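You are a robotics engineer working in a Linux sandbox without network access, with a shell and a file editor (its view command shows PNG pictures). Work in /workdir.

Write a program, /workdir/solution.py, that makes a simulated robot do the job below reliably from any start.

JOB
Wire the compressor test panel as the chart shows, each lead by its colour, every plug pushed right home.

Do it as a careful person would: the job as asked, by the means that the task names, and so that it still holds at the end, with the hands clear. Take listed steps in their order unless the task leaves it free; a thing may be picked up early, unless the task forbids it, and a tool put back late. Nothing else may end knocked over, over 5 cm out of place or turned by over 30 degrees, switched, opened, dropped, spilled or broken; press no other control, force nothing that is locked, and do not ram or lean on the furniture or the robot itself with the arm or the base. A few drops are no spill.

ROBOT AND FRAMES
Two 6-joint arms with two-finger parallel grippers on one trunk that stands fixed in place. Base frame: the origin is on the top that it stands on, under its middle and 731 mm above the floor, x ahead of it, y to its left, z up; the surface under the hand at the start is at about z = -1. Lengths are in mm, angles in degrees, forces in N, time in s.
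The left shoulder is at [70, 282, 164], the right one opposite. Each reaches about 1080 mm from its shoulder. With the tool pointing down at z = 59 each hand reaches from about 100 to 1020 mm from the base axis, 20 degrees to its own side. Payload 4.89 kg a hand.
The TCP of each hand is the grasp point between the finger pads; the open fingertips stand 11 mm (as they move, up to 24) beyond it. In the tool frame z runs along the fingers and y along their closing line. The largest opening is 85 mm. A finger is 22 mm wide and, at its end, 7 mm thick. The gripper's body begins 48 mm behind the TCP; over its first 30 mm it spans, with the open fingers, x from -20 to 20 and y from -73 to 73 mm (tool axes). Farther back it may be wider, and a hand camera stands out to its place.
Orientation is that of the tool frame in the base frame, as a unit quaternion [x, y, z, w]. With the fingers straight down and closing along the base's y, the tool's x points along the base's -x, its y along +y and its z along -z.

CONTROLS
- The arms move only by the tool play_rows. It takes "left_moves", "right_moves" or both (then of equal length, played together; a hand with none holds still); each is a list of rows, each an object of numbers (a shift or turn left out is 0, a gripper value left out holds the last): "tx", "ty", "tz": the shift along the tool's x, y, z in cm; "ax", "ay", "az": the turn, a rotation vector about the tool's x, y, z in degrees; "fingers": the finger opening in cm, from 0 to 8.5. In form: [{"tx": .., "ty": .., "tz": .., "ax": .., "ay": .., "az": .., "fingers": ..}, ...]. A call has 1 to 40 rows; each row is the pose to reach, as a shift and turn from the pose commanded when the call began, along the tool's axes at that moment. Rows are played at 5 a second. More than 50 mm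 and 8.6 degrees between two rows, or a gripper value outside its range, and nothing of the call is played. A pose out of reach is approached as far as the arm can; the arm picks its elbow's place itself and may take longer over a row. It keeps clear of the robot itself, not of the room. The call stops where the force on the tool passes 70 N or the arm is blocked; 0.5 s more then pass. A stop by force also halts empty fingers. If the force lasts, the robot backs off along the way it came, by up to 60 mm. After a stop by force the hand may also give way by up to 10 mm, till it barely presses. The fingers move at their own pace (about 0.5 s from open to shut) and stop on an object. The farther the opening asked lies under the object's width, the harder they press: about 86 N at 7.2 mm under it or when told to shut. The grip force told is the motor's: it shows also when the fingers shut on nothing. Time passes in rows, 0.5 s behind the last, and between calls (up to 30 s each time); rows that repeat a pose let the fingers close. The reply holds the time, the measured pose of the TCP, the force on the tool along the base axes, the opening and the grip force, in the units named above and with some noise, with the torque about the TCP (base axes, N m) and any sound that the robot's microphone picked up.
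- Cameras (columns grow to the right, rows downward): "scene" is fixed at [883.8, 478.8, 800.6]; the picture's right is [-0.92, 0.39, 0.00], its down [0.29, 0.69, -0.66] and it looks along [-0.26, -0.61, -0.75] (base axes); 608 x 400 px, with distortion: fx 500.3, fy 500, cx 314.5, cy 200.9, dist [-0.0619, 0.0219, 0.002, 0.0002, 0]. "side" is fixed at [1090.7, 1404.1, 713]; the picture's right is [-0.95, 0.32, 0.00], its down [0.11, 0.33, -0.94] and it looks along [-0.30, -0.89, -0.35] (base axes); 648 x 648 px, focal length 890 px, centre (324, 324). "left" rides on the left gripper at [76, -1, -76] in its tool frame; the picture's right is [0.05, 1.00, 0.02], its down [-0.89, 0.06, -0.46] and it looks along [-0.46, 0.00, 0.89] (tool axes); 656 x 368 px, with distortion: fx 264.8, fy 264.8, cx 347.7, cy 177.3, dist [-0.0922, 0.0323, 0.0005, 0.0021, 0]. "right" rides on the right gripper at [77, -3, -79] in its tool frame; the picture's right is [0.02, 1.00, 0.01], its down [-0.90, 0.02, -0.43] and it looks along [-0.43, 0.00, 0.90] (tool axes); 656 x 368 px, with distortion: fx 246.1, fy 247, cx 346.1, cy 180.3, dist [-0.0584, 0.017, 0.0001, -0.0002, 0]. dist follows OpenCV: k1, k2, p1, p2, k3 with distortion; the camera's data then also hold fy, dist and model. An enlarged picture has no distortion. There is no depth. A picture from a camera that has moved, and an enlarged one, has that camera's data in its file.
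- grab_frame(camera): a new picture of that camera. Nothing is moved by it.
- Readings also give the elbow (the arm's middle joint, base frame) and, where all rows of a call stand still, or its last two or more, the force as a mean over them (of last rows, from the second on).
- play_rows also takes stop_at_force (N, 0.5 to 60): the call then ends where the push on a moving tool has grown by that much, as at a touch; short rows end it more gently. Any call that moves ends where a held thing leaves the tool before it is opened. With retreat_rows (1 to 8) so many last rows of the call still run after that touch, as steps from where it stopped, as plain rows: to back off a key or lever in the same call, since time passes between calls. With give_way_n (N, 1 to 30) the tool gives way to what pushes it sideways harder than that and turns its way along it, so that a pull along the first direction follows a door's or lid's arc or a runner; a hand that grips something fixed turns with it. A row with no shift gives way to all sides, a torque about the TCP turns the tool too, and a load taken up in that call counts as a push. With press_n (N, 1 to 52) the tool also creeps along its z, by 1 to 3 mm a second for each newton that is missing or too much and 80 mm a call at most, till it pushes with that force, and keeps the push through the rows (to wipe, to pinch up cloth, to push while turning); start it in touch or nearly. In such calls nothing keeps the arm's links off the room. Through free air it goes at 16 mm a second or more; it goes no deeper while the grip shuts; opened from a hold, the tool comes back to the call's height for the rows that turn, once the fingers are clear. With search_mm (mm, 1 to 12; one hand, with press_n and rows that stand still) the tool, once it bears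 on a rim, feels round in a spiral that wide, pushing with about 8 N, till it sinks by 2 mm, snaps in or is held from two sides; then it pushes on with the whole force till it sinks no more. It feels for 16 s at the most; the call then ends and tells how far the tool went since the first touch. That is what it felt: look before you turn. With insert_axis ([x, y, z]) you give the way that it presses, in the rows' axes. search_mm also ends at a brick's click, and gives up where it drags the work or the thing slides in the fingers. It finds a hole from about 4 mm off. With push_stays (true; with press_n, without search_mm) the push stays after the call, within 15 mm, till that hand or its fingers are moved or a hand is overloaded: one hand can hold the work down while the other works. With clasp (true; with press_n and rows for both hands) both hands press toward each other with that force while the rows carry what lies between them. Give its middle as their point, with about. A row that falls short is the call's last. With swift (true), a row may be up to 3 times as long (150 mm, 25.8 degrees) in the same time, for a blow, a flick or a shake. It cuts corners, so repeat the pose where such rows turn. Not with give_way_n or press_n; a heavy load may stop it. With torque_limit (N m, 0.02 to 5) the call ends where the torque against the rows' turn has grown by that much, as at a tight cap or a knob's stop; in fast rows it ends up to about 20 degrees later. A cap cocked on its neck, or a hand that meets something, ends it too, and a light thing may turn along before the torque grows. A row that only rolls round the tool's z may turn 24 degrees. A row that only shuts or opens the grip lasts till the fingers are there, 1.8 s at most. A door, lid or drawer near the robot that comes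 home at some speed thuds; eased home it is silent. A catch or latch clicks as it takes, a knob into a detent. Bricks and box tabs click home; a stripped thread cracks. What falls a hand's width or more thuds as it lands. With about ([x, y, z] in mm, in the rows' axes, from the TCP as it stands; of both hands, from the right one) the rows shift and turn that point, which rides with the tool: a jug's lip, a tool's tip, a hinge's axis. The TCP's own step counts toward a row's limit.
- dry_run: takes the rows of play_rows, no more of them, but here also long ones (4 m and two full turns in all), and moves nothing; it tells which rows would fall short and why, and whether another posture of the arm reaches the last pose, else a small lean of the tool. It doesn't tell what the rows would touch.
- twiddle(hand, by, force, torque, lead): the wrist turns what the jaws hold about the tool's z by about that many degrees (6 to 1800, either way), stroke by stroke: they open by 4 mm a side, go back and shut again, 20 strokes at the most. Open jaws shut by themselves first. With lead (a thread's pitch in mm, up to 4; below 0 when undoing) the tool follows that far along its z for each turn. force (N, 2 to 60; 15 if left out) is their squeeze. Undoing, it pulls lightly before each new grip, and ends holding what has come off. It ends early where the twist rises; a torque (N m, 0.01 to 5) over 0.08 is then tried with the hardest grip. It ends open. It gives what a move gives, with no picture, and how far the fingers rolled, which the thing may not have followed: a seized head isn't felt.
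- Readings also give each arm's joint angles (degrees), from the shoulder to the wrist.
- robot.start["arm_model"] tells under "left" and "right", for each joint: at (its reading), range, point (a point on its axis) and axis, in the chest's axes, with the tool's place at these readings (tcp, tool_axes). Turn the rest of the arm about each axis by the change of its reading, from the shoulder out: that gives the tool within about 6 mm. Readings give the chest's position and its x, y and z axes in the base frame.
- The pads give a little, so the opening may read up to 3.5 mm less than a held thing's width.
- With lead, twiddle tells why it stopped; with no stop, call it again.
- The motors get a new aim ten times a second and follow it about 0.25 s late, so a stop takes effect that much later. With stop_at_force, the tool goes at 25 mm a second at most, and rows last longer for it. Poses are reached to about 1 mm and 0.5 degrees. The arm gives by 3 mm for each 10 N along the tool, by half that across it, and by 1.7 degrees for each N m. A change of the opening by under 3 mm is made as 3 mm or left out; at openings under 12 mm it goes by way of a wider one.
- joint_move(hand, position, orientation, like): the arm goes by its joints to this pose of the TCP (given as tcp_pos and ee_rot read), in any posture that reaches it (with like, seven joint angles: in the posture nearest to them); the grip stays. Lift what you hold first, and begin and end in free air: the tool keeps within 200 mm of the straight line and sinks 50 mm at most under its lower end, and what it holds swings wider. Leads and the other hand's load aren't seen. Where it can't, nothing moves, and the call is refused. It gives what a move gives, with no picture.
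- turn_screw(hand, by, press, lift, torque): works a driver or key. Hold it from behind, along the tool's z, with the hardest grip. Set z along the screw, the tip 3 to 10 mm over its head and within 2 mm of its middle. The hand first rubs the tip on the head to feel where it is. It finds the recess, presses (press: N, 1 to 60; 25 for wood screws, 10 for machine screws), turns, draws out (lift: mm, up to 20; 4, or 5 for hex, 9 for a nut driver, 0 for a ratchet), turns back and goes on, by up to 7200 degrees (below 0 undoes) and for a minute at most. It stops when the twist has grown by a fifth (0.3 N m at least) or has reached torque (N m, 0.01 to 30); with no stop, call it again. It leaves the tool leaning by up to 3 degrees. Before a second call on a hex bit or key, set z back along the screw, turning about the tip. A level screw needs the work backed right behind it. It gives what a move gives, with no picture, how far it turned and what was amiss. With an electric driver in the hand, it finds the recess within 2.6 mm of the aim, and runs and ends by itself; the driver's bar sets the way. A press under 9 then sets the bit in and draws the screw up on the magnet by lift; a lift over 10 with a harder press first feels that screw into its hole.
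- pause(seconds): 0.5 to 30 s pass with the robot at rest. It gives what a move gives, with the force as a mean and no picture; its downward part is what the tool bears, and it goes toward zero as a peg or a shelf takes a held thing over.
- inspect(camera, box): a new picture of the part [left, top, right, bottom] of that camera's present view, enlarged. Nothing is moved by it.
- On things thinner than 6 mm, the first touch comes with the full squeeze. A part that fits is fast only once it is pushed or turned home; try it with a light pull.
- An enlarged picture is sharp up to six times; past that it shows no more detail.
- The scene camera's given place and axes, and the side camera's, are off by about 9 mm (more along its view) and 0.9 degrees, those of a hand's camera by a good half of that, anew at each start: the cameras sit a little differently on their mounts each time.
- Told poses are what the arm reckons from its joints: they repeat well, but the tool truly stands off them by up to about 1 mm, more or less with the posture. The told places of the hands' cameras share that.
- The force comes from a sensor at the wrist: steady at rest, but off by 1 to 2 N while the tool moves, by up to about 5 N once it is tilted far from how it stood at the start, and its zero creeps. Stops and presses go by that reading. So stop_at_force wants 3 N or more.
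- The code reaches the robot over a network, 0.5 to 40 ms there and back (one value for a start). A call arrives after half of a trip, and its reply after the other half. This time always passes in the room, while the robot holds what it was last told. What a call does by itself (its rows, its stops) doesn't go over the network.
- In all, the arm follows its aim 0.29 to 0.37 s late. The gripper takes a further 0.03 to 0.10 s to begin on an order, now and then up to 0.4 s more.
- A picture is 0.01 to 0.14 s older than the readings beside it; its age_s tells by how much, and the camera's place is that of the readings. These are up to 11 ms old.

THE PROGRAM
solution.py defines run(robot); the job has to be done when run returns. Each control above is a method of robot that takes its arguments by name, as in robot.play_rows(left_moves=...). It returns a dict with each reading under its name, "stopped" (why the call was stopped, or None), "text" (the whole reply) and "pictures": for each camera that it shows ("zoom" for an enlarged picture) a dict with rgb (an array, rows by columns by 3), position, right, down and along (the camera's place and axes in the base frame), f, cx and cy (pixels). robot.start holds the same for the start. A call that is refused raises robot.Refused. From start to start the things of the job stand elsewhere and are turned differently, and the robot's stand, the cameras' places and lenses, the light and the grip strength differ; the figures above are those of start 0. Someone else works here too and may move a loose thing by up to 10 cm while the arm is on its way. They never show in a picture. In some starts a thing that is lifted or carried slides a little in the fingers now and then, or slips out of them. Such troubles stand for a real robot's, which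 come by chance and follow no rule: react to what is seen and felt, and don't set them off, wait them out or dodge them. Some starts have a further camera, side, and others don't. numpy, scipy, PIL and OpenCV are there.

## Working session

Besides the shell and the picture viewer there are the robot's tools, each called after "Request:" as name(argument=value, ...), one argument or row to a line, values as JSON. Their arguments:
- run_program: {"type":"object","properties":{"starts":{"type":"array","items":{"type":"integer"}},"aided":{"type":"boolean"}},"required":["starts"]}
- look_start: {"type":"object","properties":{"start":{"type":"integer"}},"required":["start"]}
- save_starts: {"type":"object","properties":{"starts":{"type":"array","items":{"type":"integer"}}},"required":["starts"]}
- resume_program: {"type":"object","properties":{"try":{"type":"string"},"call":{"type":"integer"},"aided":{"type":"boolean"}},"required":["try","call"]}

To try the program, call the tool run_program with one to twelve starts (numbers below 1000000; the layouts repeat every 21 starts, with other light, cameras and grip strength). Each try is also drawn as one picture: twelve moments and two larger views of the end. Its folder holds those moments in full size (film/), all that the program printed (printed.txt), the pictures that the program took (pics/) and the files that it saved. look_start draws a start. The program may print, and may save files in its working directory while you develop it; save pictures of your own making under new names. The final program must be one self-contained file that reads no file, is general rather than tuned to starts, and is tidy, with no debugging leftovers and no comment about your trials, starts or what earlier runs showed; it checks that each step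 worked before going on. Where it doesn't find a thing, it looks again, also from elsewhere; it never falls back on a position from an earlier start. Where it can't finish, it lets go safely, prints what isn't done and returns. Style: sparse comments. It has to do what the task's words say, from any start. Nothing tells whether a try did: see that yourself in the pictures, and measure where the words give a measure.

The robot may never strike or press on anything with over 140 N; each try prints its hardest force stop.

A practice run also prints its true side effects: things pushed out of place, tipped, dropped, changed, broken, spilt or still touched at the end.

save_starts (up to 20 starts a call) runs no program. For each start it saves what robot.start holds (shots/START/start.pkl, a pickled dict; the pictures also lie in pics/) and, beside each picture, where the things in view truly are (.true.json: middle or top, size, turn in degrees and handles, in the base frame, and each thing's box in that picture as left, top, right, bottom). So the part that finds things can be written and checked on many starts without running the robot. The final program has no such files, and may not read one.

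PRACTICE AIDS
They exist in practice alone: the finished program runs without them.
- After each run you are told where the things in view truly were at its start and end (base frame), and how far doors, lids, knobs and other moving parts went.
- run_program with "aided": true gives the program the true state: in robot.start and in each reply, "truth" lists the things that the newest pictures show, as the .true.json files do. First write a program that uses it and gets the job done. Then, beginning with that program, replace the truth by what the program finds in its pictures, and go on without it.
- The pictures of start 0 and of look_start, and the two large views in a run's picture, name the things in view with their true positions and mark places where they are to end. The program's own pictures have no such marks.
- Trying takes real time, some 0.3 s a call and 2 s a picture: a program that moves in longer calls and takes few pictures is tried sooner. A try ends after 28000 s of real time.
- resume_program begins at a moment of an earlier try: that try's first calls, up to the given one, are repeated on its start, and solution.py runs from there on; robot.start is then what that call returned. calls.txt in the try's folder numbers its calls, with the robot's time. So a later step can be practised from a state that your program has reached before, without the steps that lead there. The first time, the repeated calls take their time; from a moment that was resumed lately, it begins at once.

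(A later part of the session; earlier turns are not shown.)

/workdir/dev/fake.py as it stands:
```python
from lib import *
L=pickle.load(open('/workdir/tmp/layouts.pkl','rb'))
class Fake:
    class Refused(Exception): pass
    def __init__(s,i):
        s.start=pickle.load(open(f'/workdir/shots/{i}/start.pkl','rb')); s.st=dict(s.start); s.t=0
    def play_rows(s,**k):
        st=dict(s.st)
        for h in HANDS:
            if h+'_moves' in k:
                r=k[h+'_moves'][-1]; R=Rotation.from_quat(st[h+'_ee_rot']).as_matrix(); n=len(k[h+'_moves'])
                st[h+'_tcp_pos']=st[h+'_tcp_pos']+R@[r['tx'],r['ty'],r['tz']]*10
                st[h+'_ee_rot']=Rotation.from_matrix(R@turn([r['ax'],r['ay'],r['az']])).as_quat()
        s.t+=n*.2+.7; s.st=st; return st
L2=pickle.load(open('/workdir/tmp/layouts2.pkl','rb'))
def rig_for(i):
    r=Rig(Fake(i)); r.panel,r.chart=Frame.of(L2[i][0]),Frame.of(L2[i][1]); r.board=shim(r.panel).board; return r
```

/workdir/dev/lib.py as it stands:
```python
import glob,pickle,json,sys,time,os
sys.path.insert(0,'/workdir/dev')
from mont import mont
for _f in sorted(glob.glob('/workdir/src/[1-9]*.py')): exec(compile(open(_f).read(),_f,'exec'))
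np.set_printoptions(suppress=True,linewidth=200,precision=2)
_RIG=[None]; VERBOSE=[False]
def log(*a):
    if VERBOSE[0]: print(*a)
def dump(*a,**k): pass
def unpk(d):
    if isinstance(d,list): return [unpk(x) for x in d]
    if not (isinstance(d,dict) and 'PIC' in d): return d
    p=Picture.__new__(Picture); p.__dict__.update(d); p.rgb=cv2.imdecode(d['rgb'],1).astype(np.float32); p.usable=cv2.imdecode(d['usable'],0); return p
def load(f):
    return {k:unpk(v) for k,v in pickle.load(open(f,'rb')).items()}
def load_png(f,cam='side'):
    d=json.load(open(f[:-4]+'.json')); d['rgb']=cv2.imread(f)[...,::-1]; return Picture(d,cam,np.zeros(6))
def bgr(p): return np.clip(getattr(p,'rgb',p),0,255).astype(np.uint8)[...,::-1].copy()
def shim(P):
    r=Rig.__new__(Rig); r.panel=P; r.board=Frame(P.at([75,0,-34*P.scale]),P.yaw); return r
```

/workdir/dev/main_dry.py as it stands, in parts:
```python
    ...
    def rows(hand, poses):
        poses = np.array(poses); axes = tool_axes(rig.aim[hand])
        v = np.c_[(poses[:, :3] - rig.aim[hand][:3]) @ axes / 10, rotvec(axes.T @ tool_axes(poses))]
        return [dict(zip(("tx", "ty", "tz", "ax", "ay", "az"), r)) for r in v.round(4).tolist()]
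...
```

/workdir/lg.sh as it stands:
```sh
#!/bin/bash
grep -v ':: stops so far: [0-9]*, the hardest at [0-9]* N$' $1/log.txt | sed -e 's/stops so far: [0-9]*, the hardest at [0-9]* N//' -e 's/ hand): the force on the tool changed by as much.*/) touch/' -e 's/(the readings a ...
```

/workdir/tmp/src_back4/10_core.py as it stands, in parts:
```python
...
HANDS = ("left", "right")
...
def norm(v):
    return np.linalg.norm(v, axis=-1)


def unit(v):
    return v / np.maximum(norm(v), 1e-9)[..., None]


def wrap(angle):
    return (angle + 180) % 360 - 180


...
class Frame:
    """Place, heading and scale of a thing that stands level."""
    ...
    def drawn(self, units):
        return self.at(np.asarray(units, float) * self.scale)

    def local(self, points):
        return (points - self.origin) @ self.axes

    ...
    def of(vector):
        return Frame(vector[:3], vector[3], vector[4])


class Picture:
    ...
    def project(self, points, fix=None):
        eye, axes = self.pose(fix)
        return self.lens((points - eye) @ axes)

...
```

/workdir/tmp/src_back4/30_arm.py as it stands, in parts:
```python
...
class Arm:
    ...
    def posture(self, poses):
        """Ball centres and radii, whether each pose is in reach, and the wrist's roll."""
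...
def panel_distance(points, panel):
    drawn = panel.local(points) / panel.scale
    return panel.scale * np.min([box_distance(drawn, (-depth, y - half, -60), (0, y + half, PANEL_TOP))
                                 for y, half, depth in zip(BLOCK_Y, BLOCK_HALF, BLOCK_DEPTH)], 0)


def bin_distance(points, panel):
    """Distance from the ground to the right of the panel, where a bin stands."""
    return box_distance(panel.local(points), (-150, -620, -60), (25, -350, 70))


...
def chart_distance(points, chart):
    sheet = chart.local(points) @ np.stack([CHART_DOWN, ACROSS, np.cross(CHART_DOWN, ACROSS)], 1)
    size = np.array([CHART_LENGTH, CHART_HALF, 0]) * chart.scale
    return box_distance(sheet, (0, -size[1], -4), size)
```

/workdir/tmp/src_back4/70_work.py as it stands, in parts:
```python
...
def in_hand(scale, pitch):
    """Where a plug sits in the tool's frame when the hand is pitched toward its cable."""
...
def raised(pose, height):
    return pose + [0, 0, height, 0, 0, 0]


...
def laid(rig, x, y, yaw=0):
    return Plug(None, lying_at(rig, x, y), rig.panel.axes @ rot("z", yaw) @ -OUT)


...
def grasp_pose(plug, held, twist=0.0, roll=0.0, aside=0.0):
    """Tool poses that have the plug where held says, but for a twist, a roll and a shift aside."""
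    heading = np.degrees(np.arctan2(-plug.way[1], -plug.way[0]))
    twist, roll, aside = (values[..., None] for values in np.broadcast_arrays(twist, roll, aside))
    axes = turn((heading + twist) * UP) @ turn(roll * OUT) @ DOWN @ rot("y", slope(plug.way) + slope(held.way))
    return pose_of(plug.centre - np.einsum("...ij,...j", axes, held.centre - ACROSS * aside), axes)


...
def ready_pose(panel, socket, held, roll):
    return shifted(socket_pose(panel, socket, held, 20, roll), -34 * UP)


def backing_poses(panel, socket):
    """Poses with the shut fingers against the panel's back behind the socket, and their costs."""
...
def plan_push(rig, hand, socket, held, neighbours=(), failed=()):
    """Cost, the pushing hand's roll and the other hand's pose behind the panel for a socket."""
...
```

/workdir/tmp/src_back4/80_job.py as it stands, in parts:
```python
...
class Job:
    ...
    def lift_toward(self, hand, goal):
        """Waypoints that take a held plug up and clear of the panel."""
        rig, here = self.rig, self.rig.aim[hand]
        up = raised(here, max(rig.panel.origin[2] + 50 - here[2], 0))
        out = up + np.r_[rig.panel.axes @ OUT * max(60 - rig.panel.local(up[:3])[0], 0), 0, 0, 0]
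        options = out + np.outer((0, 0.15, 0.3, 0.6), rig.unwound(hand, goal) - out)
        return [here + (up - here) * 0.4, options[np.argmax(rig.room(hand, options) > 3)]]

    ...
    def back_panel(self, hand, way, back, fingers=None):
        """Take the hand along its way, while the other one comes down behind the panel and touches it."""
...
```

```bash
cd /workdir && cat src/10_core.py src/20_marks.py src/60_setup.py
```

```text
"""Wire the compressor test panel as its chart shows.

One hand backs the loose panel from behind while the other pushes each plug home.
Lengths are in mm and angles in degrees. Drawings of the panel and the plugs
are in their own units; the scale is measured.
"""
import itertools
from collections import Counter, namedtuple

import cv2
import numpy as np
from scipy.optimize import least_squares, linear_sum_assignment
from scipy.spatial.transform import Rotation

HANDS = ("left", "right")
OTHER = {"left": "right", "right": "left"}
SIDE = {"left": 1, "right": -1}
COLOURS = ("black", "red", "yellow", "blue", "white")
UP = np.array([0.0, 0.0, 1.0])
DOWN = np.diag([-1.0, 1.0, -1.0])
FINGERTIP = 24.0


class Failed(Exception):
    pass


# ---------------------------------------------------------------- geometry

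def rot(axis, angle):
    return Rotation.from_euler(axis, angle, degrees=True).as_matrix()


def turn(vector):
    matrices = Rotation.from_rotvec(np.reshape(vector, (-1, 3)), degrees=True).as_matrix()
    return matrices.reshape(*np.shape(vector), 3)


def rotvec(matrix):
    return Rotation.from_matrix(matrix).as_rotvec(degrees=True)


def norm(v):
    return np.linalg.norm(v, axis=-1)


def unit(v):
    return v / np.maximum(norm(v), 1e-9)[..., None]


def wrap(angle):
    return (angle + 180) % 360 - 180


def blur(image, sigma):
    return cv2.GaussianBlur(image, (0, 0), sigma)


class Frame:
    """Place, heading and scale of a thing that stands level."""

    def __init__(self, origin, yaw, scale=1.0):
        self.origin = np.array(origin, float)
        self.yaw, self.scale = float(yaw), float(scale)
        c, s = np.cos(np.radians(yaw)), np.sin(np.radians(yaw))
        self.axes = np.array([[c, -s, 0], [s, c, 0], [0, 0, 1]])

    def at(self, mm):
        return self.origin + np.asarray(mm, float) @ self.axes.T

    def drawn(self, units):
        return self.at(np.asarray(units, float) * self.scale)

    def local(self, points):
        return (points - self.origin) @ self.axes

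    def vector(self):
        return np.r_[self.origin, self.yaw, self.scale]

    @staticmethod
    def of(vector):
        return Frame(vector[:3], vector[3], vector[4])


class Picture:
    """A picture and its camera; fix is the mount's error, refined in place."""

    def __init__(self, data, camera, fix):
        self.camera, self.fix = camera, fix
        self.rgb = np.asarray(data["rgb"]).astype(np.float32)
        self.told_eye = np.array(data["position"], float)
        axes = np.stack([data["right"], data["down"], data["along"]], 1)
        self.told_axes = Rotation.from_matrix(axes).as_matrix()
        self.focal = np.array([data["f"], data.get("fy", data["f"])])
        self.centre = np.array([data["cx"], data["cy"]])
        self.dist = data.get("dist")
        self.size = np.array(self.rgb.shape[1::-1])
        self.usable = np.ones(self.rgb.shape[:2], np.uint8)

    def pose(self, fix=None):
        fix = self.fix if fix is None else fix
        return (self.told_eye + self.told_axes @ fix[:3],
                self.told_axes @ cv2.Rodrigues(np.radians(fix[3:]))[0])

    def lens(self, q):
        depth = np.maximum(q[..., 2], 1.0)
        x, y = q[..., 0] / depth, q[..., 1] / depth
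        if self.dist is not None:
            k1, k2, p1, p2 = (float(k) for k in self.dist[:4])
            x, y = np.clip(x, -3, 3), np.clip(y, -3, 3)
            r = x * x + y * y
            gain = 1 + k1 * r + k2 * r * r
            x, y = (x * gain + 2 * p1 * x * y + p2 * (r + 2 * x * x),
                    y * gain + 2 * p2 * x * y + p1 * (r + 2 * y * y))
        return np.stack([x, y], -1) * self.focal + self.centre

    def project(self, points, fix=None):
        eye, axes = self.pose(fix)
        return self.lens((points - eye) @ axes)

    def sample(self, points, image=None):
        """Values at a grid of points, and where they are in view."""
        where = self.project(points).astype(np.float32)
        values = cv2.remap(self.rgb if image is None else image, where, None,
                           cv2.INTER_LINEAR, borderMode=cv2.BORDER_REPLICATE)
        return values, cv2.remap(self.usable, where, None, cv2.INTER_NEAREST) > 0


def grid(centre, across, down, columns, rows):
    u = np.arange(columns) - (columns - 1) / 2
    v = np.arange(rows) - (rows - 1) / 2
    return centre + u[None, :, None] * across + v[:, None, None] * down


# ------------------------------------------------- the panel and the chart
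# Panel frame: origin amid the sockets, x out of their face, y along the row.
# Chart frame: origin amid its top edge, x toward the reader.

TERMINALS = ("C", "R", "S", "T1", "T2A", "T2B", "HERM", "COM", "FAN", "M")
BLOCKS = ("COMPRESSOR", "CONTACTOR", "CAPACITOR", "FAN")
SOCKET_Y = np.array([-150, -122, -94, -50, -22, 6, 50, 78, 106, 150.0])
BLOCK_Y = np.array([-122, -22, 78, 150.0])
BLOCK_HALF, BLOCK_DEPTH = (43, 43, 43, 15), (41, 41, 61, 41)
PANEL_TOP, PANEL_FOOT = 25.8, -34.0
BOARD_MIDDLE, BOARD_HALF, BOARD_THICKNESS = 75.0, np.array([165.0, 235.0]), 11.7
CHART_DOWN = rot("y", -30) @ -UP
CHART_HALF, CHART_LENGTH, CHART_PITCH = 210.0, 306.0, 1.182
ACROSS, OUT = np.array([0.0, 1.0, 0.0]), np.array([1.0, 0.0, 0.0])
LETTER_WIDTHS = {"I": 28, "F": 61, "L": 61, "T": 61, "E": 67, "P": 67, "S": 67,
                 "G": 78, "O": 78, "M": 83, "W": 94, "1": 56, "2": 56}


def lettering(text):
    cells = []
    for letter in text:
        sheet = np.zeros((160, 160), np.uint8)
        cv2.putText(sheet, letter, (20, 120), cv2.FONT_HERSHEY_SIMPLEX, 2.7, 255, 12,
                    cv2.LINE_AA)
        x, y, w, h = cv2.boundingRect(sheet)
        gap = 1 if letter in "ATW" else 5
        size = (LETTER_WIDTHS.get(letter, 72) - 2 * gap, 70)
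        glyph = cv2.resize(sheet[y:y + h, x:x + w], size, interpolation=cv2.INTER_AREA)
        cells.append(np.pad(glyph, ((0, 0), (gap, gap))))
    return np.hstack(cells).astype(np.float32) / 255


def socket_ring():
    r = np.hypot(*np.mgrid[-45:46, -45:46]) / 10
    return np.exp(-((r - 3.1) / 0.3) ** 2).astype(np.float32)


def detail(image, sigma):
    """Fine structure of a grey image, with its contrast evened out."""
    image = blur(image, sigma)
    band = image - blur(image, 2.5 * sigma)
    return band / np.sqrt(blur(band * band, 5 * sigma) + 4.0)


class Mark:
    """Something printed on a flat face."""

    def __init__(self, ink, centre, down, width, height, step=None):
        self.ink, self.centre, self.down = ink, np.array(centre, float), down
        self.size = np.array([width, height])
        self.step = step or height / 24
        self.shape = np.ceil(self.size / self.step).astype(int) + 6
        self.template = detail(self.paint(self.centre, self.step, self.shape), 1.2)

    def paint(self, centre, step, shape):
        zoom = self.size / step / self.ink.shape[::-1]
        offset = np.array([ACROSS, self.down]) @ (self.centre - centre) / step
        shift = offset + (np.array(shape) - 1) / 2 - zoom * (np.array(self.ink.shape[::-1]) - 1) / 2
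        return 150 * cv2.warpAffine(blur(self.ink, 0.4 / zoom[1]),
                                    np.c_[np.diag(zoom), shift], tuple(shape))

    def find(self, picture, frame, reach):
        """Pixel of the mark within reach of where the frame puts it, or None."""
        centre, step = frame.drawn(self.centre), self.step * frame.scale
        across, down = frame.axes @ ACROSS, frame.axes @ self.down
        sight = picture.pose()[0] - centre
        facing = unit(sight) @ np.cross(down, across)
        pixel = picture.project(centre)
        if (facing < 0.35 or norm(sight) / picture.focal[0] > 3.5 * step
                or np.any(np.abs(pixel - picture.size / 2) > picture.size * 0.6)):
            return None
        slack = int(reach / step) + 2
        patch, seen = picture.sample(
            grid(centre, across * step, down * step, *(self.shape + 2 * slack)))
        match = cv2.matchTemplate(detail(patch.min(2), 1.2) * seen, self.template,
                                  cv2.TM_CCOEFF_NORMED)
        _, best, _, (u, v) = cv2.minMaxLoc(match)
        if (best < 0.55 or min(u, v) == 0 or max(u, v) == 2 * slack
                or not seen[v:v + self.shape[1], u:u + self.shape[0]].all()):
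            return None
        du, dv = ((a - c) / (2 * (a + c - 2 * b) - 1e-9)
                  for a, b, c in (match[v, u - 1:u + 2], match[v - 1:v + 2, u]))
        return picture.project(centre + step * (across * (u + du - slack) + down * (v + dv - slack)))


def panel_labels():
    names = zip(BLOCKS, BLOCK_Y - 0.2, itertools.repeat(-24.1),
                (69, 69, 69.3, 20.8), (7.8, 9.1, 9.7, 10.1))
    terminals = zip(TERMINALS, (-147.9, -121.9, -96.2, -48.5, -22.1, 3.8, 52, 77.8, 103.7, 149.8),
                    itertools.repeat(-11.1),
                    (10.4, 10.2, 9.3, 13.7, 21.7, 21.6, 20.7, 21.6, 21.4, 9.5),
                    (10.6, 10.8, 10.4, 10.8, 9.2, 9.1, 5.8, 7.6, 8.7, 10.9))
    return [Mark(lettering(text) * (1 if y < -80 else -1), (x, y, PANEL_TOP), OUT, w, h)
            for text, y, x, w, h in (*names, *terminals)]


def chart_labels():
    title = zip(("TEST", "PANEL", "WIRING"), (-150.6, -45.5, 80.1), itertools.repeat(21.1),
                (84.6, 108.4, 121.8), itertools.repeat(23.3))
    names = zip(BLOCKS, BLOCK_Y * CHART_PITCH, itertools.repeat(62.2),
                (93.5, 93, 92.5, 28.5), (9.5, 10.9, 11.8, 9.9))
    terminals = zip(TERMINALS, SOCKET_Y * CHART_PITCH, itertools.repeat(91.7),
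                    (19.9, 19.5, 17.4, 25.6, 30, 28.9, 29, 29.3, 28.7, 21.4),
                    (18.2, 18.5, 18, 18.3, 11.3, 11, 7.2, 9.3, 10.2, 18.4))
    return [Mark(-lettering(text), ACROSS * y + CHART_DOWN * v, CHART_DOWN, w, h, 0.8)
            for text, y, v, w, h in (*title, *names, *terminals)]


PANEL_LABELS, CHART_LABELS = panel_labels(), chart_labels()
SOCKETS = [Mark(socket_ring(), (0, y, 0), -UP, 9.1, 9.1, 0.16) for y in SOCKET_Y]


def find_board(pictures):
    """Rough frame of the panel, from the green board in front of it."""
    step, cells = 6.0, 200
    total, weight = np.zeros((2, cells, cells), np.float32)
    middle = np.array([500.0, 0.0, 8.0])
    for picture in pictures:
        rgb, seen = picture.sample(grid(middle, ACROSS * step, OUT * step, cells, cells))
        log = np.log(rgb + 12)
        green = log[..., 1] - 0.65 * log[..., 0] - 0.35 * log[..., 2]
        if seen.any():
            total += np.clip(green - np.median(green[seen]), 0, 0.2) * seen * 5
            weight += seen
    green = total / np.maximum(weight, 1)
    best = (0.0, None)
    for yaw in range(-60, 76, 3):
        spin = cv2.getRotationMatrix2D(((cells - 1) / 2,) * 2, -yaw, 1)
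        level = cv2.warpAffine(green, spin, (cells, cells))
        inner, outer = (cv2.boxFilter(level, -1, size, normalize=False) for size in ((77, 39), (93, 55)))
        _, score, _, (u, v) = cv2.minMaxLoc((2 * inner - outer) / (77 * 39))
        if score > best[0]:
            offset = (np.array([v, u]) - (cells - 1) / 2) * step
            best = (score, Frame(Frame(middle, yaw).at([offset[0] - 125, offset[1], 40]), yaw, 1.17))
    return best[1] if best[0] > 0.2 else None


def sweep(picture, marks, guesses, step, reach):
    """The guess under which the marks match best, shifted to that match."""
    down = marks[0].down
    flat = np.array([[ACROSS @ m.centre, down @ m.centre] for m in marks])
    half = np.array([m.size / 2 for m in marks])
    low, high = (flat - half).min(0), (flat + half).max(0)
    centre = marks[0].centre + ((low + high) / 2 - flat[0]) @ np.array([ACROSS, down])
    shape = ((high - low) / step).astype(int) + 4
    template = detail(sum(m.paint(centre, step, shape) for m in marks), 1.0)
    slack = (np.array(reach) / step).astype(int)
    grey = picture.rgb.mean(2)
    best = (-1.0, None)
    for frame in guesses:
        axes = np.array([ACROSS, down]) @ frame.axes.T * step * frame.scale
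        patch, seen = picture.sample(grid(frame.drawn(centre), *axes, *(shape + 2 * slack)), grey)
        match = cv2.matchTemplate(detail(patch, 1.0) * seen, template, cv2.TM_CCORR)
        _, score, _, where = cv2.minMaxLoc(match / np.sum(template ** 2))
        if score > best[0]:
            best = (score, Frame(frame.origin + (where - slack) @ axes, frame.yaw, frame.scale))
    return best


def sightings(picture, marks, frame, reach):
    found = [(m.centre, m.find(picture, frame, reach)) for m in marks]
    found = [pair for pair in found if pair[1] is not None]
    return (picture, np.reshape([p for p, _ in found], (-1, 3)),
            np.reshape([q for _, q in found], (-1, 2)))


def misses(sighting, frame, fix=None):
    """How far, in mm, the marks were seen from where the frame puts them."""
    picture, marks, pixels = sighting
    points = frame.drawn(marks)
    size = norm(points - picture.told_eye)[:, None] / picture.focal[0]
    return ((picture.project(points, fix) - pixels) * size).ravel()


def fit_frame(pictures, marks, frame, doubt, reaches):
    """Frame refined from the marks, and the number of them that agree with it."""
    prior, agreeing = frame.vector(), 0
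    for reach in reaches:
        seen = [sightings(picture, marks, frame, reach) for picture in pictures]

        def residuals(v):
            return np.concatenate([misses(s, Frame.of(v)) / 0.4 for s in seen] + [(v - prior) / doubt])

        fit = least_squares(residuals, frame.vector(), loss="soft_l1", x_scale=[1, 1, 1, 0.5, 0.01])
        frame = Frame.of(fit.x)
        agreeing = int(np.sum(norm(fit.fun[:-5].reshape(-1, 2)) < 4))
    return frame, agreeing


# ------------------------------------------------------- getting bearings

PANEL_DOUBT = np.array([30, 30, 15, 10, 0.1])
CHART_DOUBT = np.array([40, 40, 15, 10, 0.008])
MOUNT_DOUBT = np.array([4, 4, 4, 0.5, 0.5, 0.5])
OVERHEAD = ((70, 110, 290), (75, 60, -35), 0)
ASIDE = ((70, 260, 190), (-10, 90, 20), -65)
FACING = ((170, 170, 170), (-20, 80, 20), -155)
READING = ((110, 150, 250), (-240, 40, 130), -160)
INKS = np.array([(-1, 0, -0.2), (-0.7, 1, 0.9), (-0.1, 0, 0.9), (-0.6, -0.9, -1), (0.3, 0, -0.2)])


def chart_corners(chart):
    return chart.drawn([ACROSS * y + CHART_DOWN * v for y in (-220, 220) for v in (-5, 150)])


def panel_corners(panel, low, high):
    return panel.drawn([(x, y, z) for x, z in ((-40, PANEL_TOP), (5, -12)) for y in (low, high)])


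def locate_chart(pictures, panel):
    guesses = [Frame(panel.at([x, 0, 215]), panel.yaw + yaw)
               for x in range(-420, -140, 25) for yaw in range(-24, 25, 6)]
    _, chart = max((sweep(p, CHART_LABELS, guesses, 2.5, (220, 35)) for p in pictures),
                   key=lambda match: match[0])
    fits = [fit_frame([p], CHART_LABELS, chart, CHART_DOUBT, (22, 8)) for p in pictures]
    chart, agreeing = max(fits, key=lambda fit: fit[1])
    return chart if agreeing >= 6 else None


def locate_panel(pictures, guess, scales):
    guesses = [Frame(guess.origin, guess.yaw + yaw, scale)
               for yaw in np.arange(-15, 15.1, 1.5) for scale in scales]
    score, panel = max((sweep(p, PANEL_LABELS, guesses, 1.3, (110, 100)) for p in pictures),
                       key=lambda match: match[0])
    return panel if score > 0.25 else None


def wire_ink(picture, frame, terminal):
    """Colour of the wire under a terminal's dot against the paper; None if it is hidden."""
    middle = frame.drawn(ACROSS * SOCKET_Y[terminal] * CHART_PITCH + CHART_DOWN * 127)
    patch, seen = picture.sample(grid(middle, frame.axes @ ACROSS, frame.axes @ CHART_DOWN, 25, 45))
    profile = np.median(patch[-18:-4], 0)
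    paper = np.linspace(profile[:4].mean(0), profile[-4:].mean(0), 25) + 1
    inks = profile / paper
    column = 8 + int(np.argmax(np.convolve(norm(inks - 1), np.ones(5), "same")[8:17]))
    dot = patch[3:11, column - 2:column + 3].mean((1, 2)).min() / paper.mean()
    even = norm(inks[np.abs(np.arange(25) - column) > 5] - 1).max() < 0.25
    return inks[column - 1:column + 2].mean(0) if seen.all() and even and dot < 0.8 else None


def read_chart(pictures, chart):
    """The colour of the wire that leaves each terminal, or None if unsure."""
    fits = [fit_frame([picture], CHART_LABELS, chart, CHART_DOUBT, (22, 6)) for picture in pictures]
    wiring = []
    for terminal in range(len(TERMINALS)):
        inks = [wire_ink(picture, frame, terminal)
                for picture, (frame, agreeing) in zip(pictures, fits) if agreeing >= 6]
        tints = np.array([OPPONENT @ np.log(ink + 0.01) for ink in inks if ink is not None])
        if not len(tints):
            return None
        tint = np.average(tints, 0, norm(tints))
        wiring.append(COLOURS[norm(np.tanh(tint / [0.5, 0.3, 0.15]) - INKS).argmin()])
    return wiring if all(wiring.count(colour) in (0, 2) for colour in COLOURS) else None


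def calibrate(rig, panel_views, chart_views):
    """Fit the panel, the chart and the cameras' mounts to pictures from several sides."""
    cameras = list(rig.fix)
    prior = np.r_[rig.panel.vector(), rig.chart.vector(), np.zeros(6 * len(cameras))]
    doubt = np.concatenate([PANEL_DOUBT, CHART_DOUBT]
                           + [MOUNT_DOUBT * (1 if camera in HANDS else 2) for camera in cameras])
    for marks, reach in ((PANEL_LABELS, 14), (PANEL_LABELS + SOCKETS, 5)):
        seen = [(0, sightings(p, marks, rig.panel, reach * (1 if p.camera in HANDS else 2)))
                for p in panel_views]
        seen += [(1, sightings(p, CHART_LABELS, rig.chart, 2.5 * reach)) for p in chart_views]

        def residuals(v):
            frames, fix = (Frame.of(v[:5]), Frame.of(v[5:10])), dict(zip(cameras, v[10:].reshape(-1, 6)))
            return np.concatenate([misses(s, frames[k], fix[s[0].camera]) / (0.4, 1.2)[k] for k, s in seen]
                                  + [(v - prior) / doubt])

        start = np.concatenate([rig.panel.vector(), rig.chart.vector(), *rig.fix.values()])
        fit = least_squares(residuals, start, loss="soft_l1", x_scale=doubt, max_nfev=40)
        rig.panel, rig.chart = Frame.of(fit.x[:5]), Frame.of(fit.x[5:10])
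        for camera, fix in zip(cameras, fit.x[10:].reshape(-1, 6)):
            rig.fix[camera][:] = fix
    errors = {hand: np.concatenate([misses(s, rig.panel) for k, s in seen if not k and s[0].camera == hand])
              for hand in HANDS}
    return all(np.sum(norm(e.reshape(-1, 2)) < 1.5) >= max(12, 0.35 * len(e)) for e in errors.values())


def take_posts(rig, post, outward=None):
    """Bring both cameras near (eye, target, yaw), given in the panel's frame for the left one."""
    chosen = {}
    shifts = np.array(list(itertools.product((0, -40, -80, -130, -180, 50), (0, -40, 40, 90, -90),
                                             (0, 50, 100), (0, 25, -25))))
    for hand in ("right", "left"):
        mirror = np.array([1, SIDE[hand], 1])
        (eye, target), yaw = post[:2] + ACROSS * (outward[hand] if outward else 0), post[2]
        poses = rig.camera_poses(hand, rig.panel.at((eye + shifts[:, :3]) * mirror),
                                 rig.panel.at((target + shifts[:, :3] * ACROSS / 2) * mirror),
                                 rig.panel.yaw + SIDE[hand] * (yaw + shifts[:, 3]))
        best, _ = rig.choose(hand, poses, norm(shifts * [0.2, 0.2, 0.2, 1.5]), chosen.values(), -10, 30)
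        if best is None:
            raise Failed(f"no place to look from for the {hand} hand")
        chosen[hand] = poses[best]
    rig.travel({hand: [pose] for hand, pose in chosen.items()}, dict.fromkeys(HANDS, 0), rest=2)


def draw_back(rig):
    """Lift both hands toward their shoulders, which tips the arms away from the work."""
    rows = {}
    for hand in HANDS:
        pose = rig.aim[hand]
        out = pose[:2] - rig.arms[hand].base[:2]
        rise = max(380 - pose[2], 50)
        back = unit(out) * np.clip(norm(out) - 420, 0, 150)
        rows[hand] = stepped(pose, [pose + np.r_[-back * 0.4, rise * 0.8, 0, 0, 0],
                                    pose + np.r_[-back, rise, 0, 0, 0]])
    rig.play(rows)


def first_bearings(rig):
    """Rough places of the panel and the chart, from the fixed cameras; returns the chart's pictures."""
    pictures = [rig.first["scene"]]
    for last_try in (False, True):
        rig.panel = find_board(pictures)
        if rig.panel:
            guess = Frame(rig.panel.at([-270, 0, 215]), rig.panel.yaw, 1.5)
            views = [rig.shoot(camera, chart_corners(guess)) for camera in rig.fixed_cameras]
            rig.chart = locate_chart(views, rig.panel)
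            if rig.chart:
                return views
        if last_try:
            raise Failed("the panel and its chart were not found")
        draw_back(rig)
        pictures = [rig.shoot(camera) for camera in rig.first]


def get_bearings(rig):
    """Find the panel and the chart exactly, calibrate the cameras and read the chart."""
    chart_views = first_bearings(rig)
    log('rough', rig.panel.vector(), rig.chart.vector())  #D
    for _ in range(2):
        panel_views = []
        for post in (OVERHEAD, ASIDE, FACING):
            take_posts(rig, post)
            if post is OVERHEAD:
                rig.panel = locate_panel([rig.shoot(hand) for hand in HANDS], rig.panel,
                                         np.arange(1.0, 1.36, 0.025)) or rig.panel
            panel_views += [rig.shoot(hand, panel_corners(rig.panel, *SIDE[hand] * np.array(span)))
                            for hand in HANDS for span in ((15, 175), (-100, 40))]
        take_posts(rig, READING)
        panel_views.append(rig.shoot("scene", panel_corners(rig.panel, -200, 200)))
        fresh = [rig.shoot(camera, chart_corners(rig.chart)) for camera in ("scene", *HANDS)]
        rig.chart = locate_chart(fresh, rig.panel) or rig.chart
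        dump('setup', cal=panel_views, cp=chart_views + fresh, panel=rig.panel.vector(), chart=rig.chart.vector())  #D
        calibrated = calibrate(rig, panel_views, fresh)
        wiring = read_chart(chart_views + fresh, rig.chart)
        log('cal', calibrated, rig.panel.vector(), rig.chart.vector(), wiring)  #D
        if calibrated and wiring:
            rig.board = Frame(rig.panel.at([BOARD_MIDDLE, 0, PANEL_FOOT * rig.panel.scale]), rig.panel.yaw)
            return wiring
    raise Failed("the chart could not be read" if calibrated else "the panel could not be measured")
```

```bash
cd /workdir && ./lg.sh runs/037_start76 190 | awk '$1>160 && $1<300' | grep -v loose; ls runs/037_start76/film runs/037_start76/*held*; ls runs/037_start78/*survey* | tail -3; grep -n -E ' 2(3[0-9]|4[0-5])\.' runs/037_start76/calls.txt
```

```text
165.9 close [('red', 0.93, 1), ('red', 0.93, 1), ('red', 0.93, 1), ('red', 0.93, 1), ('red', 0.42, 9)]
165.9 grasp 254 red left 1 None -100.0 [ 109 -104 -30] 0 plug 5.0 [17 0 0] 19.18
172.0 shut 10.11 [-0.2 -0.3 0.3]
178.3 :: the right upper arm leant on something, up to 5 N
186.3 back [0.2 0.33 0.01] [-0.39 -0.15 -0.4 ] [-36 0 -7]
186.3 held 0.86 [0.17 0. 0.54] -0.26 [ -6 -39 4]
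186.3 local 4 [ 0.54 1.56 0. -0.23 0. ]
189.5 push 0 [2.5 0. 0. ] 5.6 [5.51 0.56 0.84] [8.15 0.04 0.8 ] [-5.41 -0.23 1. ] 62.7
190.6 push 1 [-1.5 0.01 -0.56] 4.87 [4.77 0.61 0.7 ] [15.58 -1.51 1.4 ] [-15.16 -0.35 4.1 ] 62.6
191.8 push 2 [-5.5 -0.44 -0.94] 3.24 [3.09 0.88 1.15] [21.33 -0.74 0.9 ] [-24.49 -0.63 6.5 ] 62.5
192.9 :: heard: snap
192.9 push 3 [-9.5 -0.66 -1.47] 0.18 [0.01 0.82 0.74] [23.17 -1.03 2.5 ] [-29.56 -1.22 8. ] 63.2
198.8 grasp 665 black left 0 70.0 70.0 [ 90 64 -32] 0 plug 10.87 [-20 0 0] 19.18
209.8 close [('black', 0.77, 1), ('black', 0.76, 1), ('black', 0.75, 1), ('black', 0.77, 1)]
209.8 grasp 660 black left 0 70.0 70.0 [ 89 64 -31] 0 plug 5.85 [-21 0 0] 19.18
216.0 shut 10.11 [0.3 0.2 0. ]
216.0 hoist 117 117 0 False [[0, 0], [0, 0], [0, 0], [0, 0], [0, 0], [0, 0]]
228.4 way 0 17 [ 9.22 500. 35.07 500. 2.68]
236.2 :: the right forearm leant on something, up to 35 N stopped in row 6 (right hand): the arm was blocked (forearm on something outside); the commanded pose is now the measured one
236.2 back [-2.06 -0.23 29.77] [-0.26 -0.33 -0.9 ] [-66 -31 -12]
237.6 way 0 5 [ 9.22 500. 41.2 500. -1.11]
243.2 :: the right forearm leant on something, up to 5 N
243.2 back [-0.87 -0.06 0.14] [-2.69 -0.21 -0.1 ] [-96 -41 -11]
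244.9 attempts 204
244.9 way 2 34 [ 17.39 500. 20.01 500. 9.66]
257.7 back [ 0.3 0.01 -0.2 ] [-0.33 -0.64 -0.3 ] [113 0 -7]
257.7 held 0.84 [-0.18 0. 0.04] -0.42 [ -6 -39 4]
257.7 local 2 [ 1.04 1.46 0. -0.19 0. ]
260.7 push 0 [2.5 0. 0. ] 4.86 [5.14 0.17 0.51] [ 6.36 0.74 -1. ] [-4.07 -0.47 -0.9 ] 62.4
261.8 push 1 [-1.5 0.22 -1.1 ] 3.44 [3.53 0.35 0.57] [13.27 -0.67 -1. ] [-13.14 -3.04 0.1 ] 63.0
262.9 push 2 [-5.5 0.02 -2.2 ] 1.92 [1.89 0.49 0.68] [18.26 0.52 0.8 ] [-25.61 -1.37 3.1 ] 62.9
264.0 :: heard: snap
264.0 push 3 [-9.5 0.18 -2.76] -1.16 [-0.89 0.3 0.48] [21.92 -2.38 1.4 ] [-29.61 -4.26 6.4 ] 62.7
271.5 grasp 213 black left 3 None 70.0 [108 62 -31] 0 plug 9.78 [-49 0 0] 19.18
281.8 close [('black', 0.82, 1), ('black', 0.83, 1), ('black', 0.82, 1), ('black', 0.82, 1)]
281.8 grasp 187 black left 3 None 70.0 [108 62 -30] 0 plug 5.81 [-50 0 0] 19.18
287.9 shut 10.11 [-0.2 0. 0.6]
295.7 back [-0.12 0.3 0.14] [-0.86 -0.4 -0.4 ] [ 53 18 -10]
295.7 held 0.8 [0.37 0. 0.88] -1.36 [ -6 -29 3]
298.9 push 0 [2.5 0. 0. ] 4.99 [5.25 0.05 0.68] [ 9.41 0.47 -0.7 ] [-5.34 -0.81 0.4 ] 62.5
runs/037_start76/d006_held.pkl
runs/037_start76/d009_held.pkl
runs/037_start76/d012_held.pkl
runs/037_start76/d015_held.pkl
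runs/037_start76/d020_held.pkl
runs/037_start76/d021_held.pkl
runs/037_start76/d024_held.pkl
runs/037_start76/d027_held.pkl
runs/037_start76/d030_held.pkl
runs/037_start76/d033_held.pkl
runs/037_start76/d036_held.pkl

runs/037_start76/film:
00_0s.png
01_61s.png
02_84s.png
03_125s.png
04_150s.png
05_199s.png
06_234s.png
07_296s.png
08_362s.png
09_459s.png
10_540s.png
11_659s.png
runs/037_start78/d030_survey.pkl
runs/037_start78/d033_survey.pkl
runs/037_start78/d036_survey.pkl
113:113 233.8 s play_rows
114:114 236.2 s play_rows
115:115 237.6 s play_rows
116:116 240.4 s play_rows
117:117 243.2 s play_rows
118:118 244.9 s play_rows
```

```bash
cd /workdir/dev && cat > t_x.py <<'E'
from fake import *
d=load(glob.glob('../runs/037_start76/d012*')[0]); r=rig_for(13); r.panel,r.chart=Frame.of(d['panel']),Frame.of(d['chart']); print(d['panel'],d['chart'],L2[13])
names=['base']*4+['sh']*3+['upper%d'%i for i in range(8)]+['top']*3+['elbow']*4+['cuff']*2+['fore%d'%i for i in range(9)]+['w1_%d'%i for i in range(5)]+['w2_%d'%i for i in range(5)]+['w3']+['sq%d'%i for i in range(15)]+['hand%d'%i for i in range(18)]
poses,c=backing_poses(r.panel,0)
for o,dz in (((-66,-31,-12),30),((-96,-41,-11),0),((113,0,-7),0)):
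    p=raised(poses[norm(wrap(poses[:,3:]-o)).argmin()],dz); print(p)
    b,ra=r.arms['right'].posture(p[None])[:2]; b=b[0]
    for n,g in (('chart',chart_distance(b,r.chart)),('panel',panel_distance(b,r.panel)),('bin',bin_distance(b,r.panel)),('z',b[:,2]-r.board.origin[2])):
        o=np.argsort((g-ra)[:-10])[:3]; print('  ',n,[(names[i],round((g-ra)[i]),r.panel.local(b[i]).round().tolist()) for i in o])
a=cv2.resize(cv2.imread('../runs/037_start76/film/06_234s.png'),None,fx=1.5,fy=1.5)
s=load('../runs/037_start78/d033_survey.pkl')
P=Frame.of(s['panel']); ims=[]
for v in s['views']:
    q=v.project(P.drawn([10,-135,0])).astype(int)
    if 0<q[0]<656 and 0<q[1]<368: ims.append(cv2.resize(cv2.getRectSubPix(bgr(v),(160,100),tuple(map(float,q))),None,fx=3,fy=3))
ims=(ims+[np.zeros((300,480,3),np.uint8)]*2)[:2]
cv2.imwrite('../tmp/m.png',np.hstack([a,np.vstack(ims)]))
print([ (t['name'],t['centre'],t.get('size'),t.get('yaw')) for v in load('../runs/037_start76/d001_setup.pkl')['cal'][-1:] for t in (v.truth['things'] if isinstance(v.truth,dict) else v.truth) if 'plug' not in t['name'] and 'lead' not in t['name']])
E
python t_x.py; python -c "
import json
for t in json.load(open('/workdir/shots/13/pics/000_scene.true.json'))['things'] if isinstance(json.load(open('/workdir/shots/13/pics/000_scene.true.json')),dict) else json.load(open('/workdir/shots/13/pics/000_scene.true.json')):
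    if 'plug' not in t['name'] and 'lead' not in t['name']: print({k:t[k] for k in t if k in ('name','centre','size','yaw','top')})"
```

```text
[ 420.52 -150.93   46.23   -6.65    1.12] [ 142.82 -119.4   262.06   -7.47    1.  ] (array([ 421.79, -149.6 ,   45.86,   -6.65,    1.12]), array([ 141.64, -118.4 ,  261.51,   -7.95,    1.  ]))
[ 336.07 -313.26   99.13  -66.65  -31.65  -12.42]
   chart [('w2_0', 16, [-235.0, -108.0, 253.0]), ('w1_4', 30, [-217.0, -99.0, 253.0]), ('w2_1', 38, [-208.0, -94.0, 253.0])]
   panel [('hand0', 78, [-128.0, -59.0, 91.0]), ('hand3', 91, [-97.0, -112.0, 152.0]), ('hand1', 103, [-118.0, -76.0, 122.0])]
   bin [('base', 124, [-327.0, -309.0, 118.0]), ('fore8', 160, [-147.0, -211.0, 244.0]), ('base', 161, [-352.0, -263.0, 118.0])]
   z [('base', 92, [-327.0, -309.0, 118.0]), ('base', 92, [-352.0, -263.0, 118.0]), ('base', 92, [-376.0, -216.0, 118.0])]
[ 337.33 -322.82   66.76  -96.65  -41.58  -11.26]
   chart [('w2_0', 4, [-225.0, -89.0, 216.0]), ('w1_4', 17, [-208.0, -79.0, 213.0]), ('w2_1', 24, [-200.0, -74.0, 211.0])]
   panel [('hand0', 12, [-81.0, -50.0, 42.0]), ('hand1', 46, [-88.0, -66.0, 74.0]), ('hand3', 49, [-93.0, -104.0, 108.0])]
   bin [('base', 124, [-327.0, -309.0, 118.0]), ('fore8', 146, [-133.0, -187.0, 202.0]), ('fore7', 159, [-149.0, -198.0, 232.0])]
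   z [('hand0', 55, [-81.0, -50.0, 42.0]), ('base', 92, [-327.0, -309.0, 118.0]), ('base', 92, [-382.0, -219.0, 118.0])]
[ 336.2  -316.37   73.    113.35   -0.93   -7.95]
   chart [('sh', 14, [-359.0, -171.0, 191.0]), ('sh', 17, [-343.0, -171.0, 154.0]), ('sq1', 18, [-318.0, -200.0, 222.0])]
   panel [('hand3', 79, [-81.0, -174.0, 146.0]), ('hand2', 85, [-100.0, -138.0, 126.0]), ('hand0', 98, [-37.0, -248.0, 135.0])]
   bin [('hand0', 96, [-37.0, -248.0, 135.0]), ('fore8', 120, [-187.0, -306.0, 244.0]), ('base', 124, [-327.0, -309.0, 118.0])]
   z [('base', 92, [-327.0, -309.0, 118.0]), ('base', 92, [-327.0, -256.0, 118.0]), ('base', 92, [-327.0, -204.0, 118.0])]
[('wiring chart', [196.0, -126.0, 128.0], [420.0, 193.0, 265.0], 82.0)]
{'name': 'compressor test panel', 'centre': [385.0, -146.0, 40.0], 'size': [407.0, 80.0, 66.0], 'yaw': 83.0}
```

View /workdir/tmp/m.png

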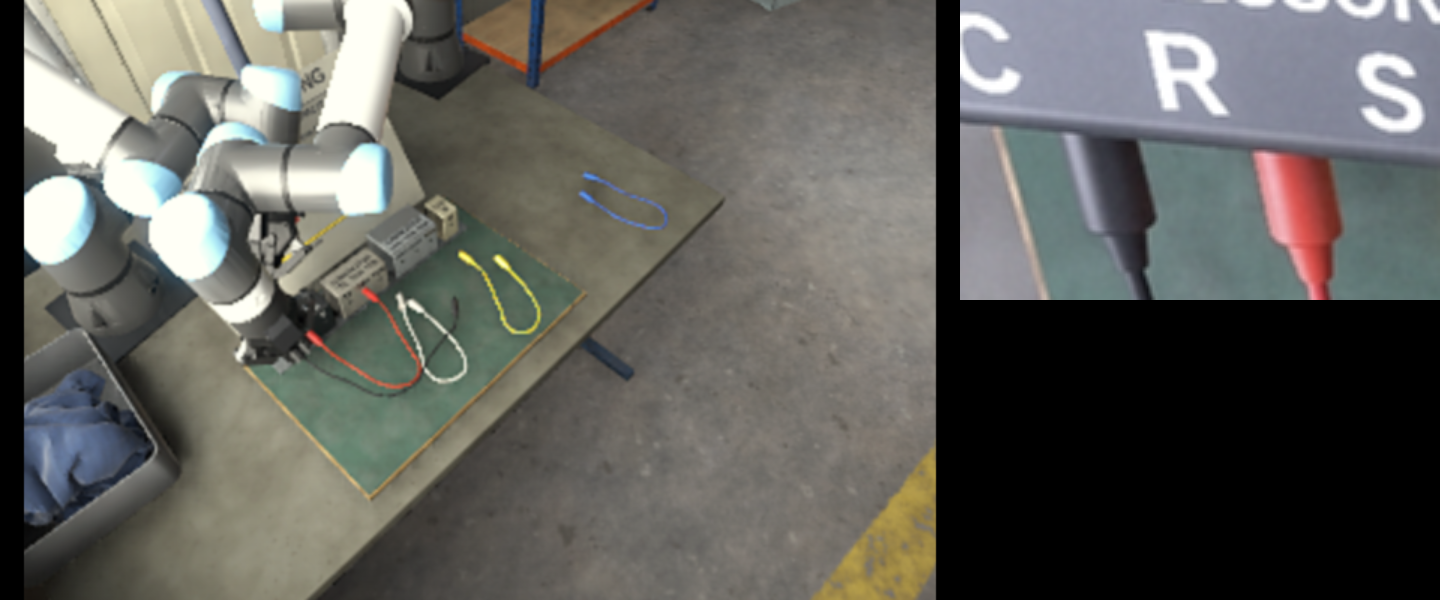

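```bash
cd /workdir/dev && cat > t_x.py <<'E'
from fake import *
d=load(glob.glob('../runs/037_start76/d008*')[0]); r=rig_for(13); r.panel,r.chart=Frame.of(d['panel']),Frame.of(d['chart']); print(d['aim'])
names=['base']*4+['sh']*3+['upper%d'%i for i in range(8)]+['top']*3+['elbow']*4+['cuff']*2+['fore%d'%i for i in range(9)]+['w1_%d'%i for i in range(5)]+['w2_%d'%i for i in range(5)]+['w3']+['sq%d'%i for i in range(15)]+['hand%d'%i for i in range(18)]
r.aim=dict(d['aim']); held=in_hand(r.panel.scale,0); r.aim['left']=grasp_pose(laid(r,109,-104,23),held)
_,roll,back=plan_push(r,'left',1,held); print(roll,back)
job=Job.__new__(Job); job.rig=r; job.bad_backs=[]
def play(rows,*a,**k):
    print('call',len(rows['right']))
    for p in rows['right']:
        b,ra=r.arms['right'].posture(p[None])[:2]; b=b[0]; g=chart_distance(b,r.chart)-ra; i=g.argmin()
        u=unit(b[6]-b[4]); v=unit(b[3]-b[0]); w=np.cross(v,u); w*=np.sign(w[0])
        print(p.round(),names[i],round(g[i]),((r.chart.drawn([0,-210,0])-b[4])@np.stack([u,v,w],1)).round())
    r.aim={h:rows[h][-1] for h in HANDS}
    return None
r.play=play
ready=ready_pose(r.panel,1,held,roll)
try: job.back_panel('left',job.lift_toward('left',ready)+[ready],back)
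except Exception as e: print(e)
for f in sorted(glob.glob('../runs/037_start76/d0*.pkl'))[:16]:
    d=load(f)
    print(f[-14:],d['time'],{(tuple(t['centre']),t.get('yaw')) for v in d.get('views',[]) for t in (v.truth['things'] if isinstance(v.truth,dict) else v.truth or []) if 'chart' in t['name']})
E
python t_x.py | head -90; sed -n 86,92p ../runs/037_start76/calls.txt
```

```text
{'left': array([ 570.8 , -260.4 ,  117.9 ,    7.68,   -0.13,    0.22]), 'right': array([ 260.  , -285.  ,  271.42,   -0.  ,    0.  ,    0.  ])}
-40 [ 339.32 -291.05   72.83   53.37    9.01   -9.1 ]
call 16
[ 268. -285.  261.    7.    0.    0.] base 31 [ 36. -45. 107.]
[ 275. -285.  251.   13.    0.    0.] base 31 [ 38. -45. 106.]
[ 282. -285.  241.   20.    0.    0.] base 31 [ 41. -45. 105.]
[ 290. -285.  231.   27.    0.    0.] base 31 [ 43. -45. 104.]
[ 298. -285.  221.   33.    0.    0.] base 31 [ 46. -45. 103.]
[ 305. -285.  211.   40.    0.    0.] base 31 [ 49. -45. 102.]
[ 312. -285.  201.   47.    0.    0.] base 31 [ 52. -45. 100.]
[ 320. -285.  191.   53.    0.   -0.] base 31 [ 55. -45.  99.]
[ 320. -285.  191.   53.    0.   -0.] base 31 [ 55. -45.  99.]
[ 324. -286.  182.   53.    1.   -1.] base 28 [ 56. -44.  97.]
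[ 328. -287.  173.   53.    3.   -3.] base 26 [ 56. -43.  95.]
[ 332. -288.  164.   53.    4.   -4.] base 24 [ 58. -41.  93.]
[ 336. -289.  155.   53.    5.   -5.] base 21 [ 59. -40.  91.]
[ 339. -290.  146.   53.    6.   -7.] base 19 [ 60. -39.  89.]
[ 343. -291.  137.   53.    8.   -8.] base 15 [ 62. -38.  86.]
[ 347. -292.  128.   53.    9.   -9.] base 11 [ 64. -37.  83.]
call 10
[ 334. -290.  108.   53.    9.   -9.] base 11 [ 63. -36.  84.]
[ 334. -290.  101.   53.    9.   -9.] base 11 [ 65. -36.  83.]
[ 334. -290.   94.   53.    9.   -9.] base 11 [ 66. -36.  81.]
[ 334. -290.   88.   53.    9.   -9.] base 11 [ 68. -36.  80.]
[ 334. -290.   83.   53.    9.   -9.] base 11 [ 69. -36.  79.]
[ 334. -290.   78.   53.    9.   -9.] sh 9 [ 71. -36.  78.]
[ 334. -290.   73.   53.    9.   -9.] sh 8 [ 72. -36.  77.]
[ 337. -291.   73.   53.    9.   -9.] sh 7 [ 73. -36.  76.]
[ 339. -291.   73.   53.    9.   -9.] sh 6 [ 74. -36.  75.]
[ 339. -291.   73.   53.    9.   -9.] sh 6 [ 74. -36.  75.]
call 5
[ 338. -291.   84.   53.    9.   -9.] sh 10 [ 70. -36.  78.]
[ 336. -291.   96.   53.    9.   -9.] base 11 [ 67. -36.  81.]
[ 334. -290.  108.   53.    9.   -9.] base 11 [ 63. -36.  84.]
[ 341. -291.  118.   53.    9.   -9.] base 11 [ 64. -37.  83.]
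[ 347. -292.  128.   53.    9.   -9.] base 11 [ 64. -37.  83.]
'left'
d001_setup.pkl 16.9 set()
002_survey.pkl 49.9 set()
d003_hover.pkl 62.3 set()
004_survey.pkl 94.4 set()
d005_hover.pkl 113.6 set()
/d006_held.pkl 141.5 set()
007_survey.pkl 153.9 set()
d008_hover.pkl 165.9 set()
/d009_held.pkl 186.3 set()
010_survey.pkl 198.8 set()
d011_hover.pkl 209.8 set()
/d012_held.pkl 257.7 set()
013_survey.pkl 271.5 set()
d014_hover.pkl 281.8 set()
/d015_held.pkl 295.7 set()
016_survey.pkl 308.1 set()
86 183.6 s play_rows
87 186.3 s play_rows
88 186.4 s inspect
89 186.5 s inspect
90 187.8 s play_rows
91 189.5 s play_rows
92 190.6 s play_rows
```

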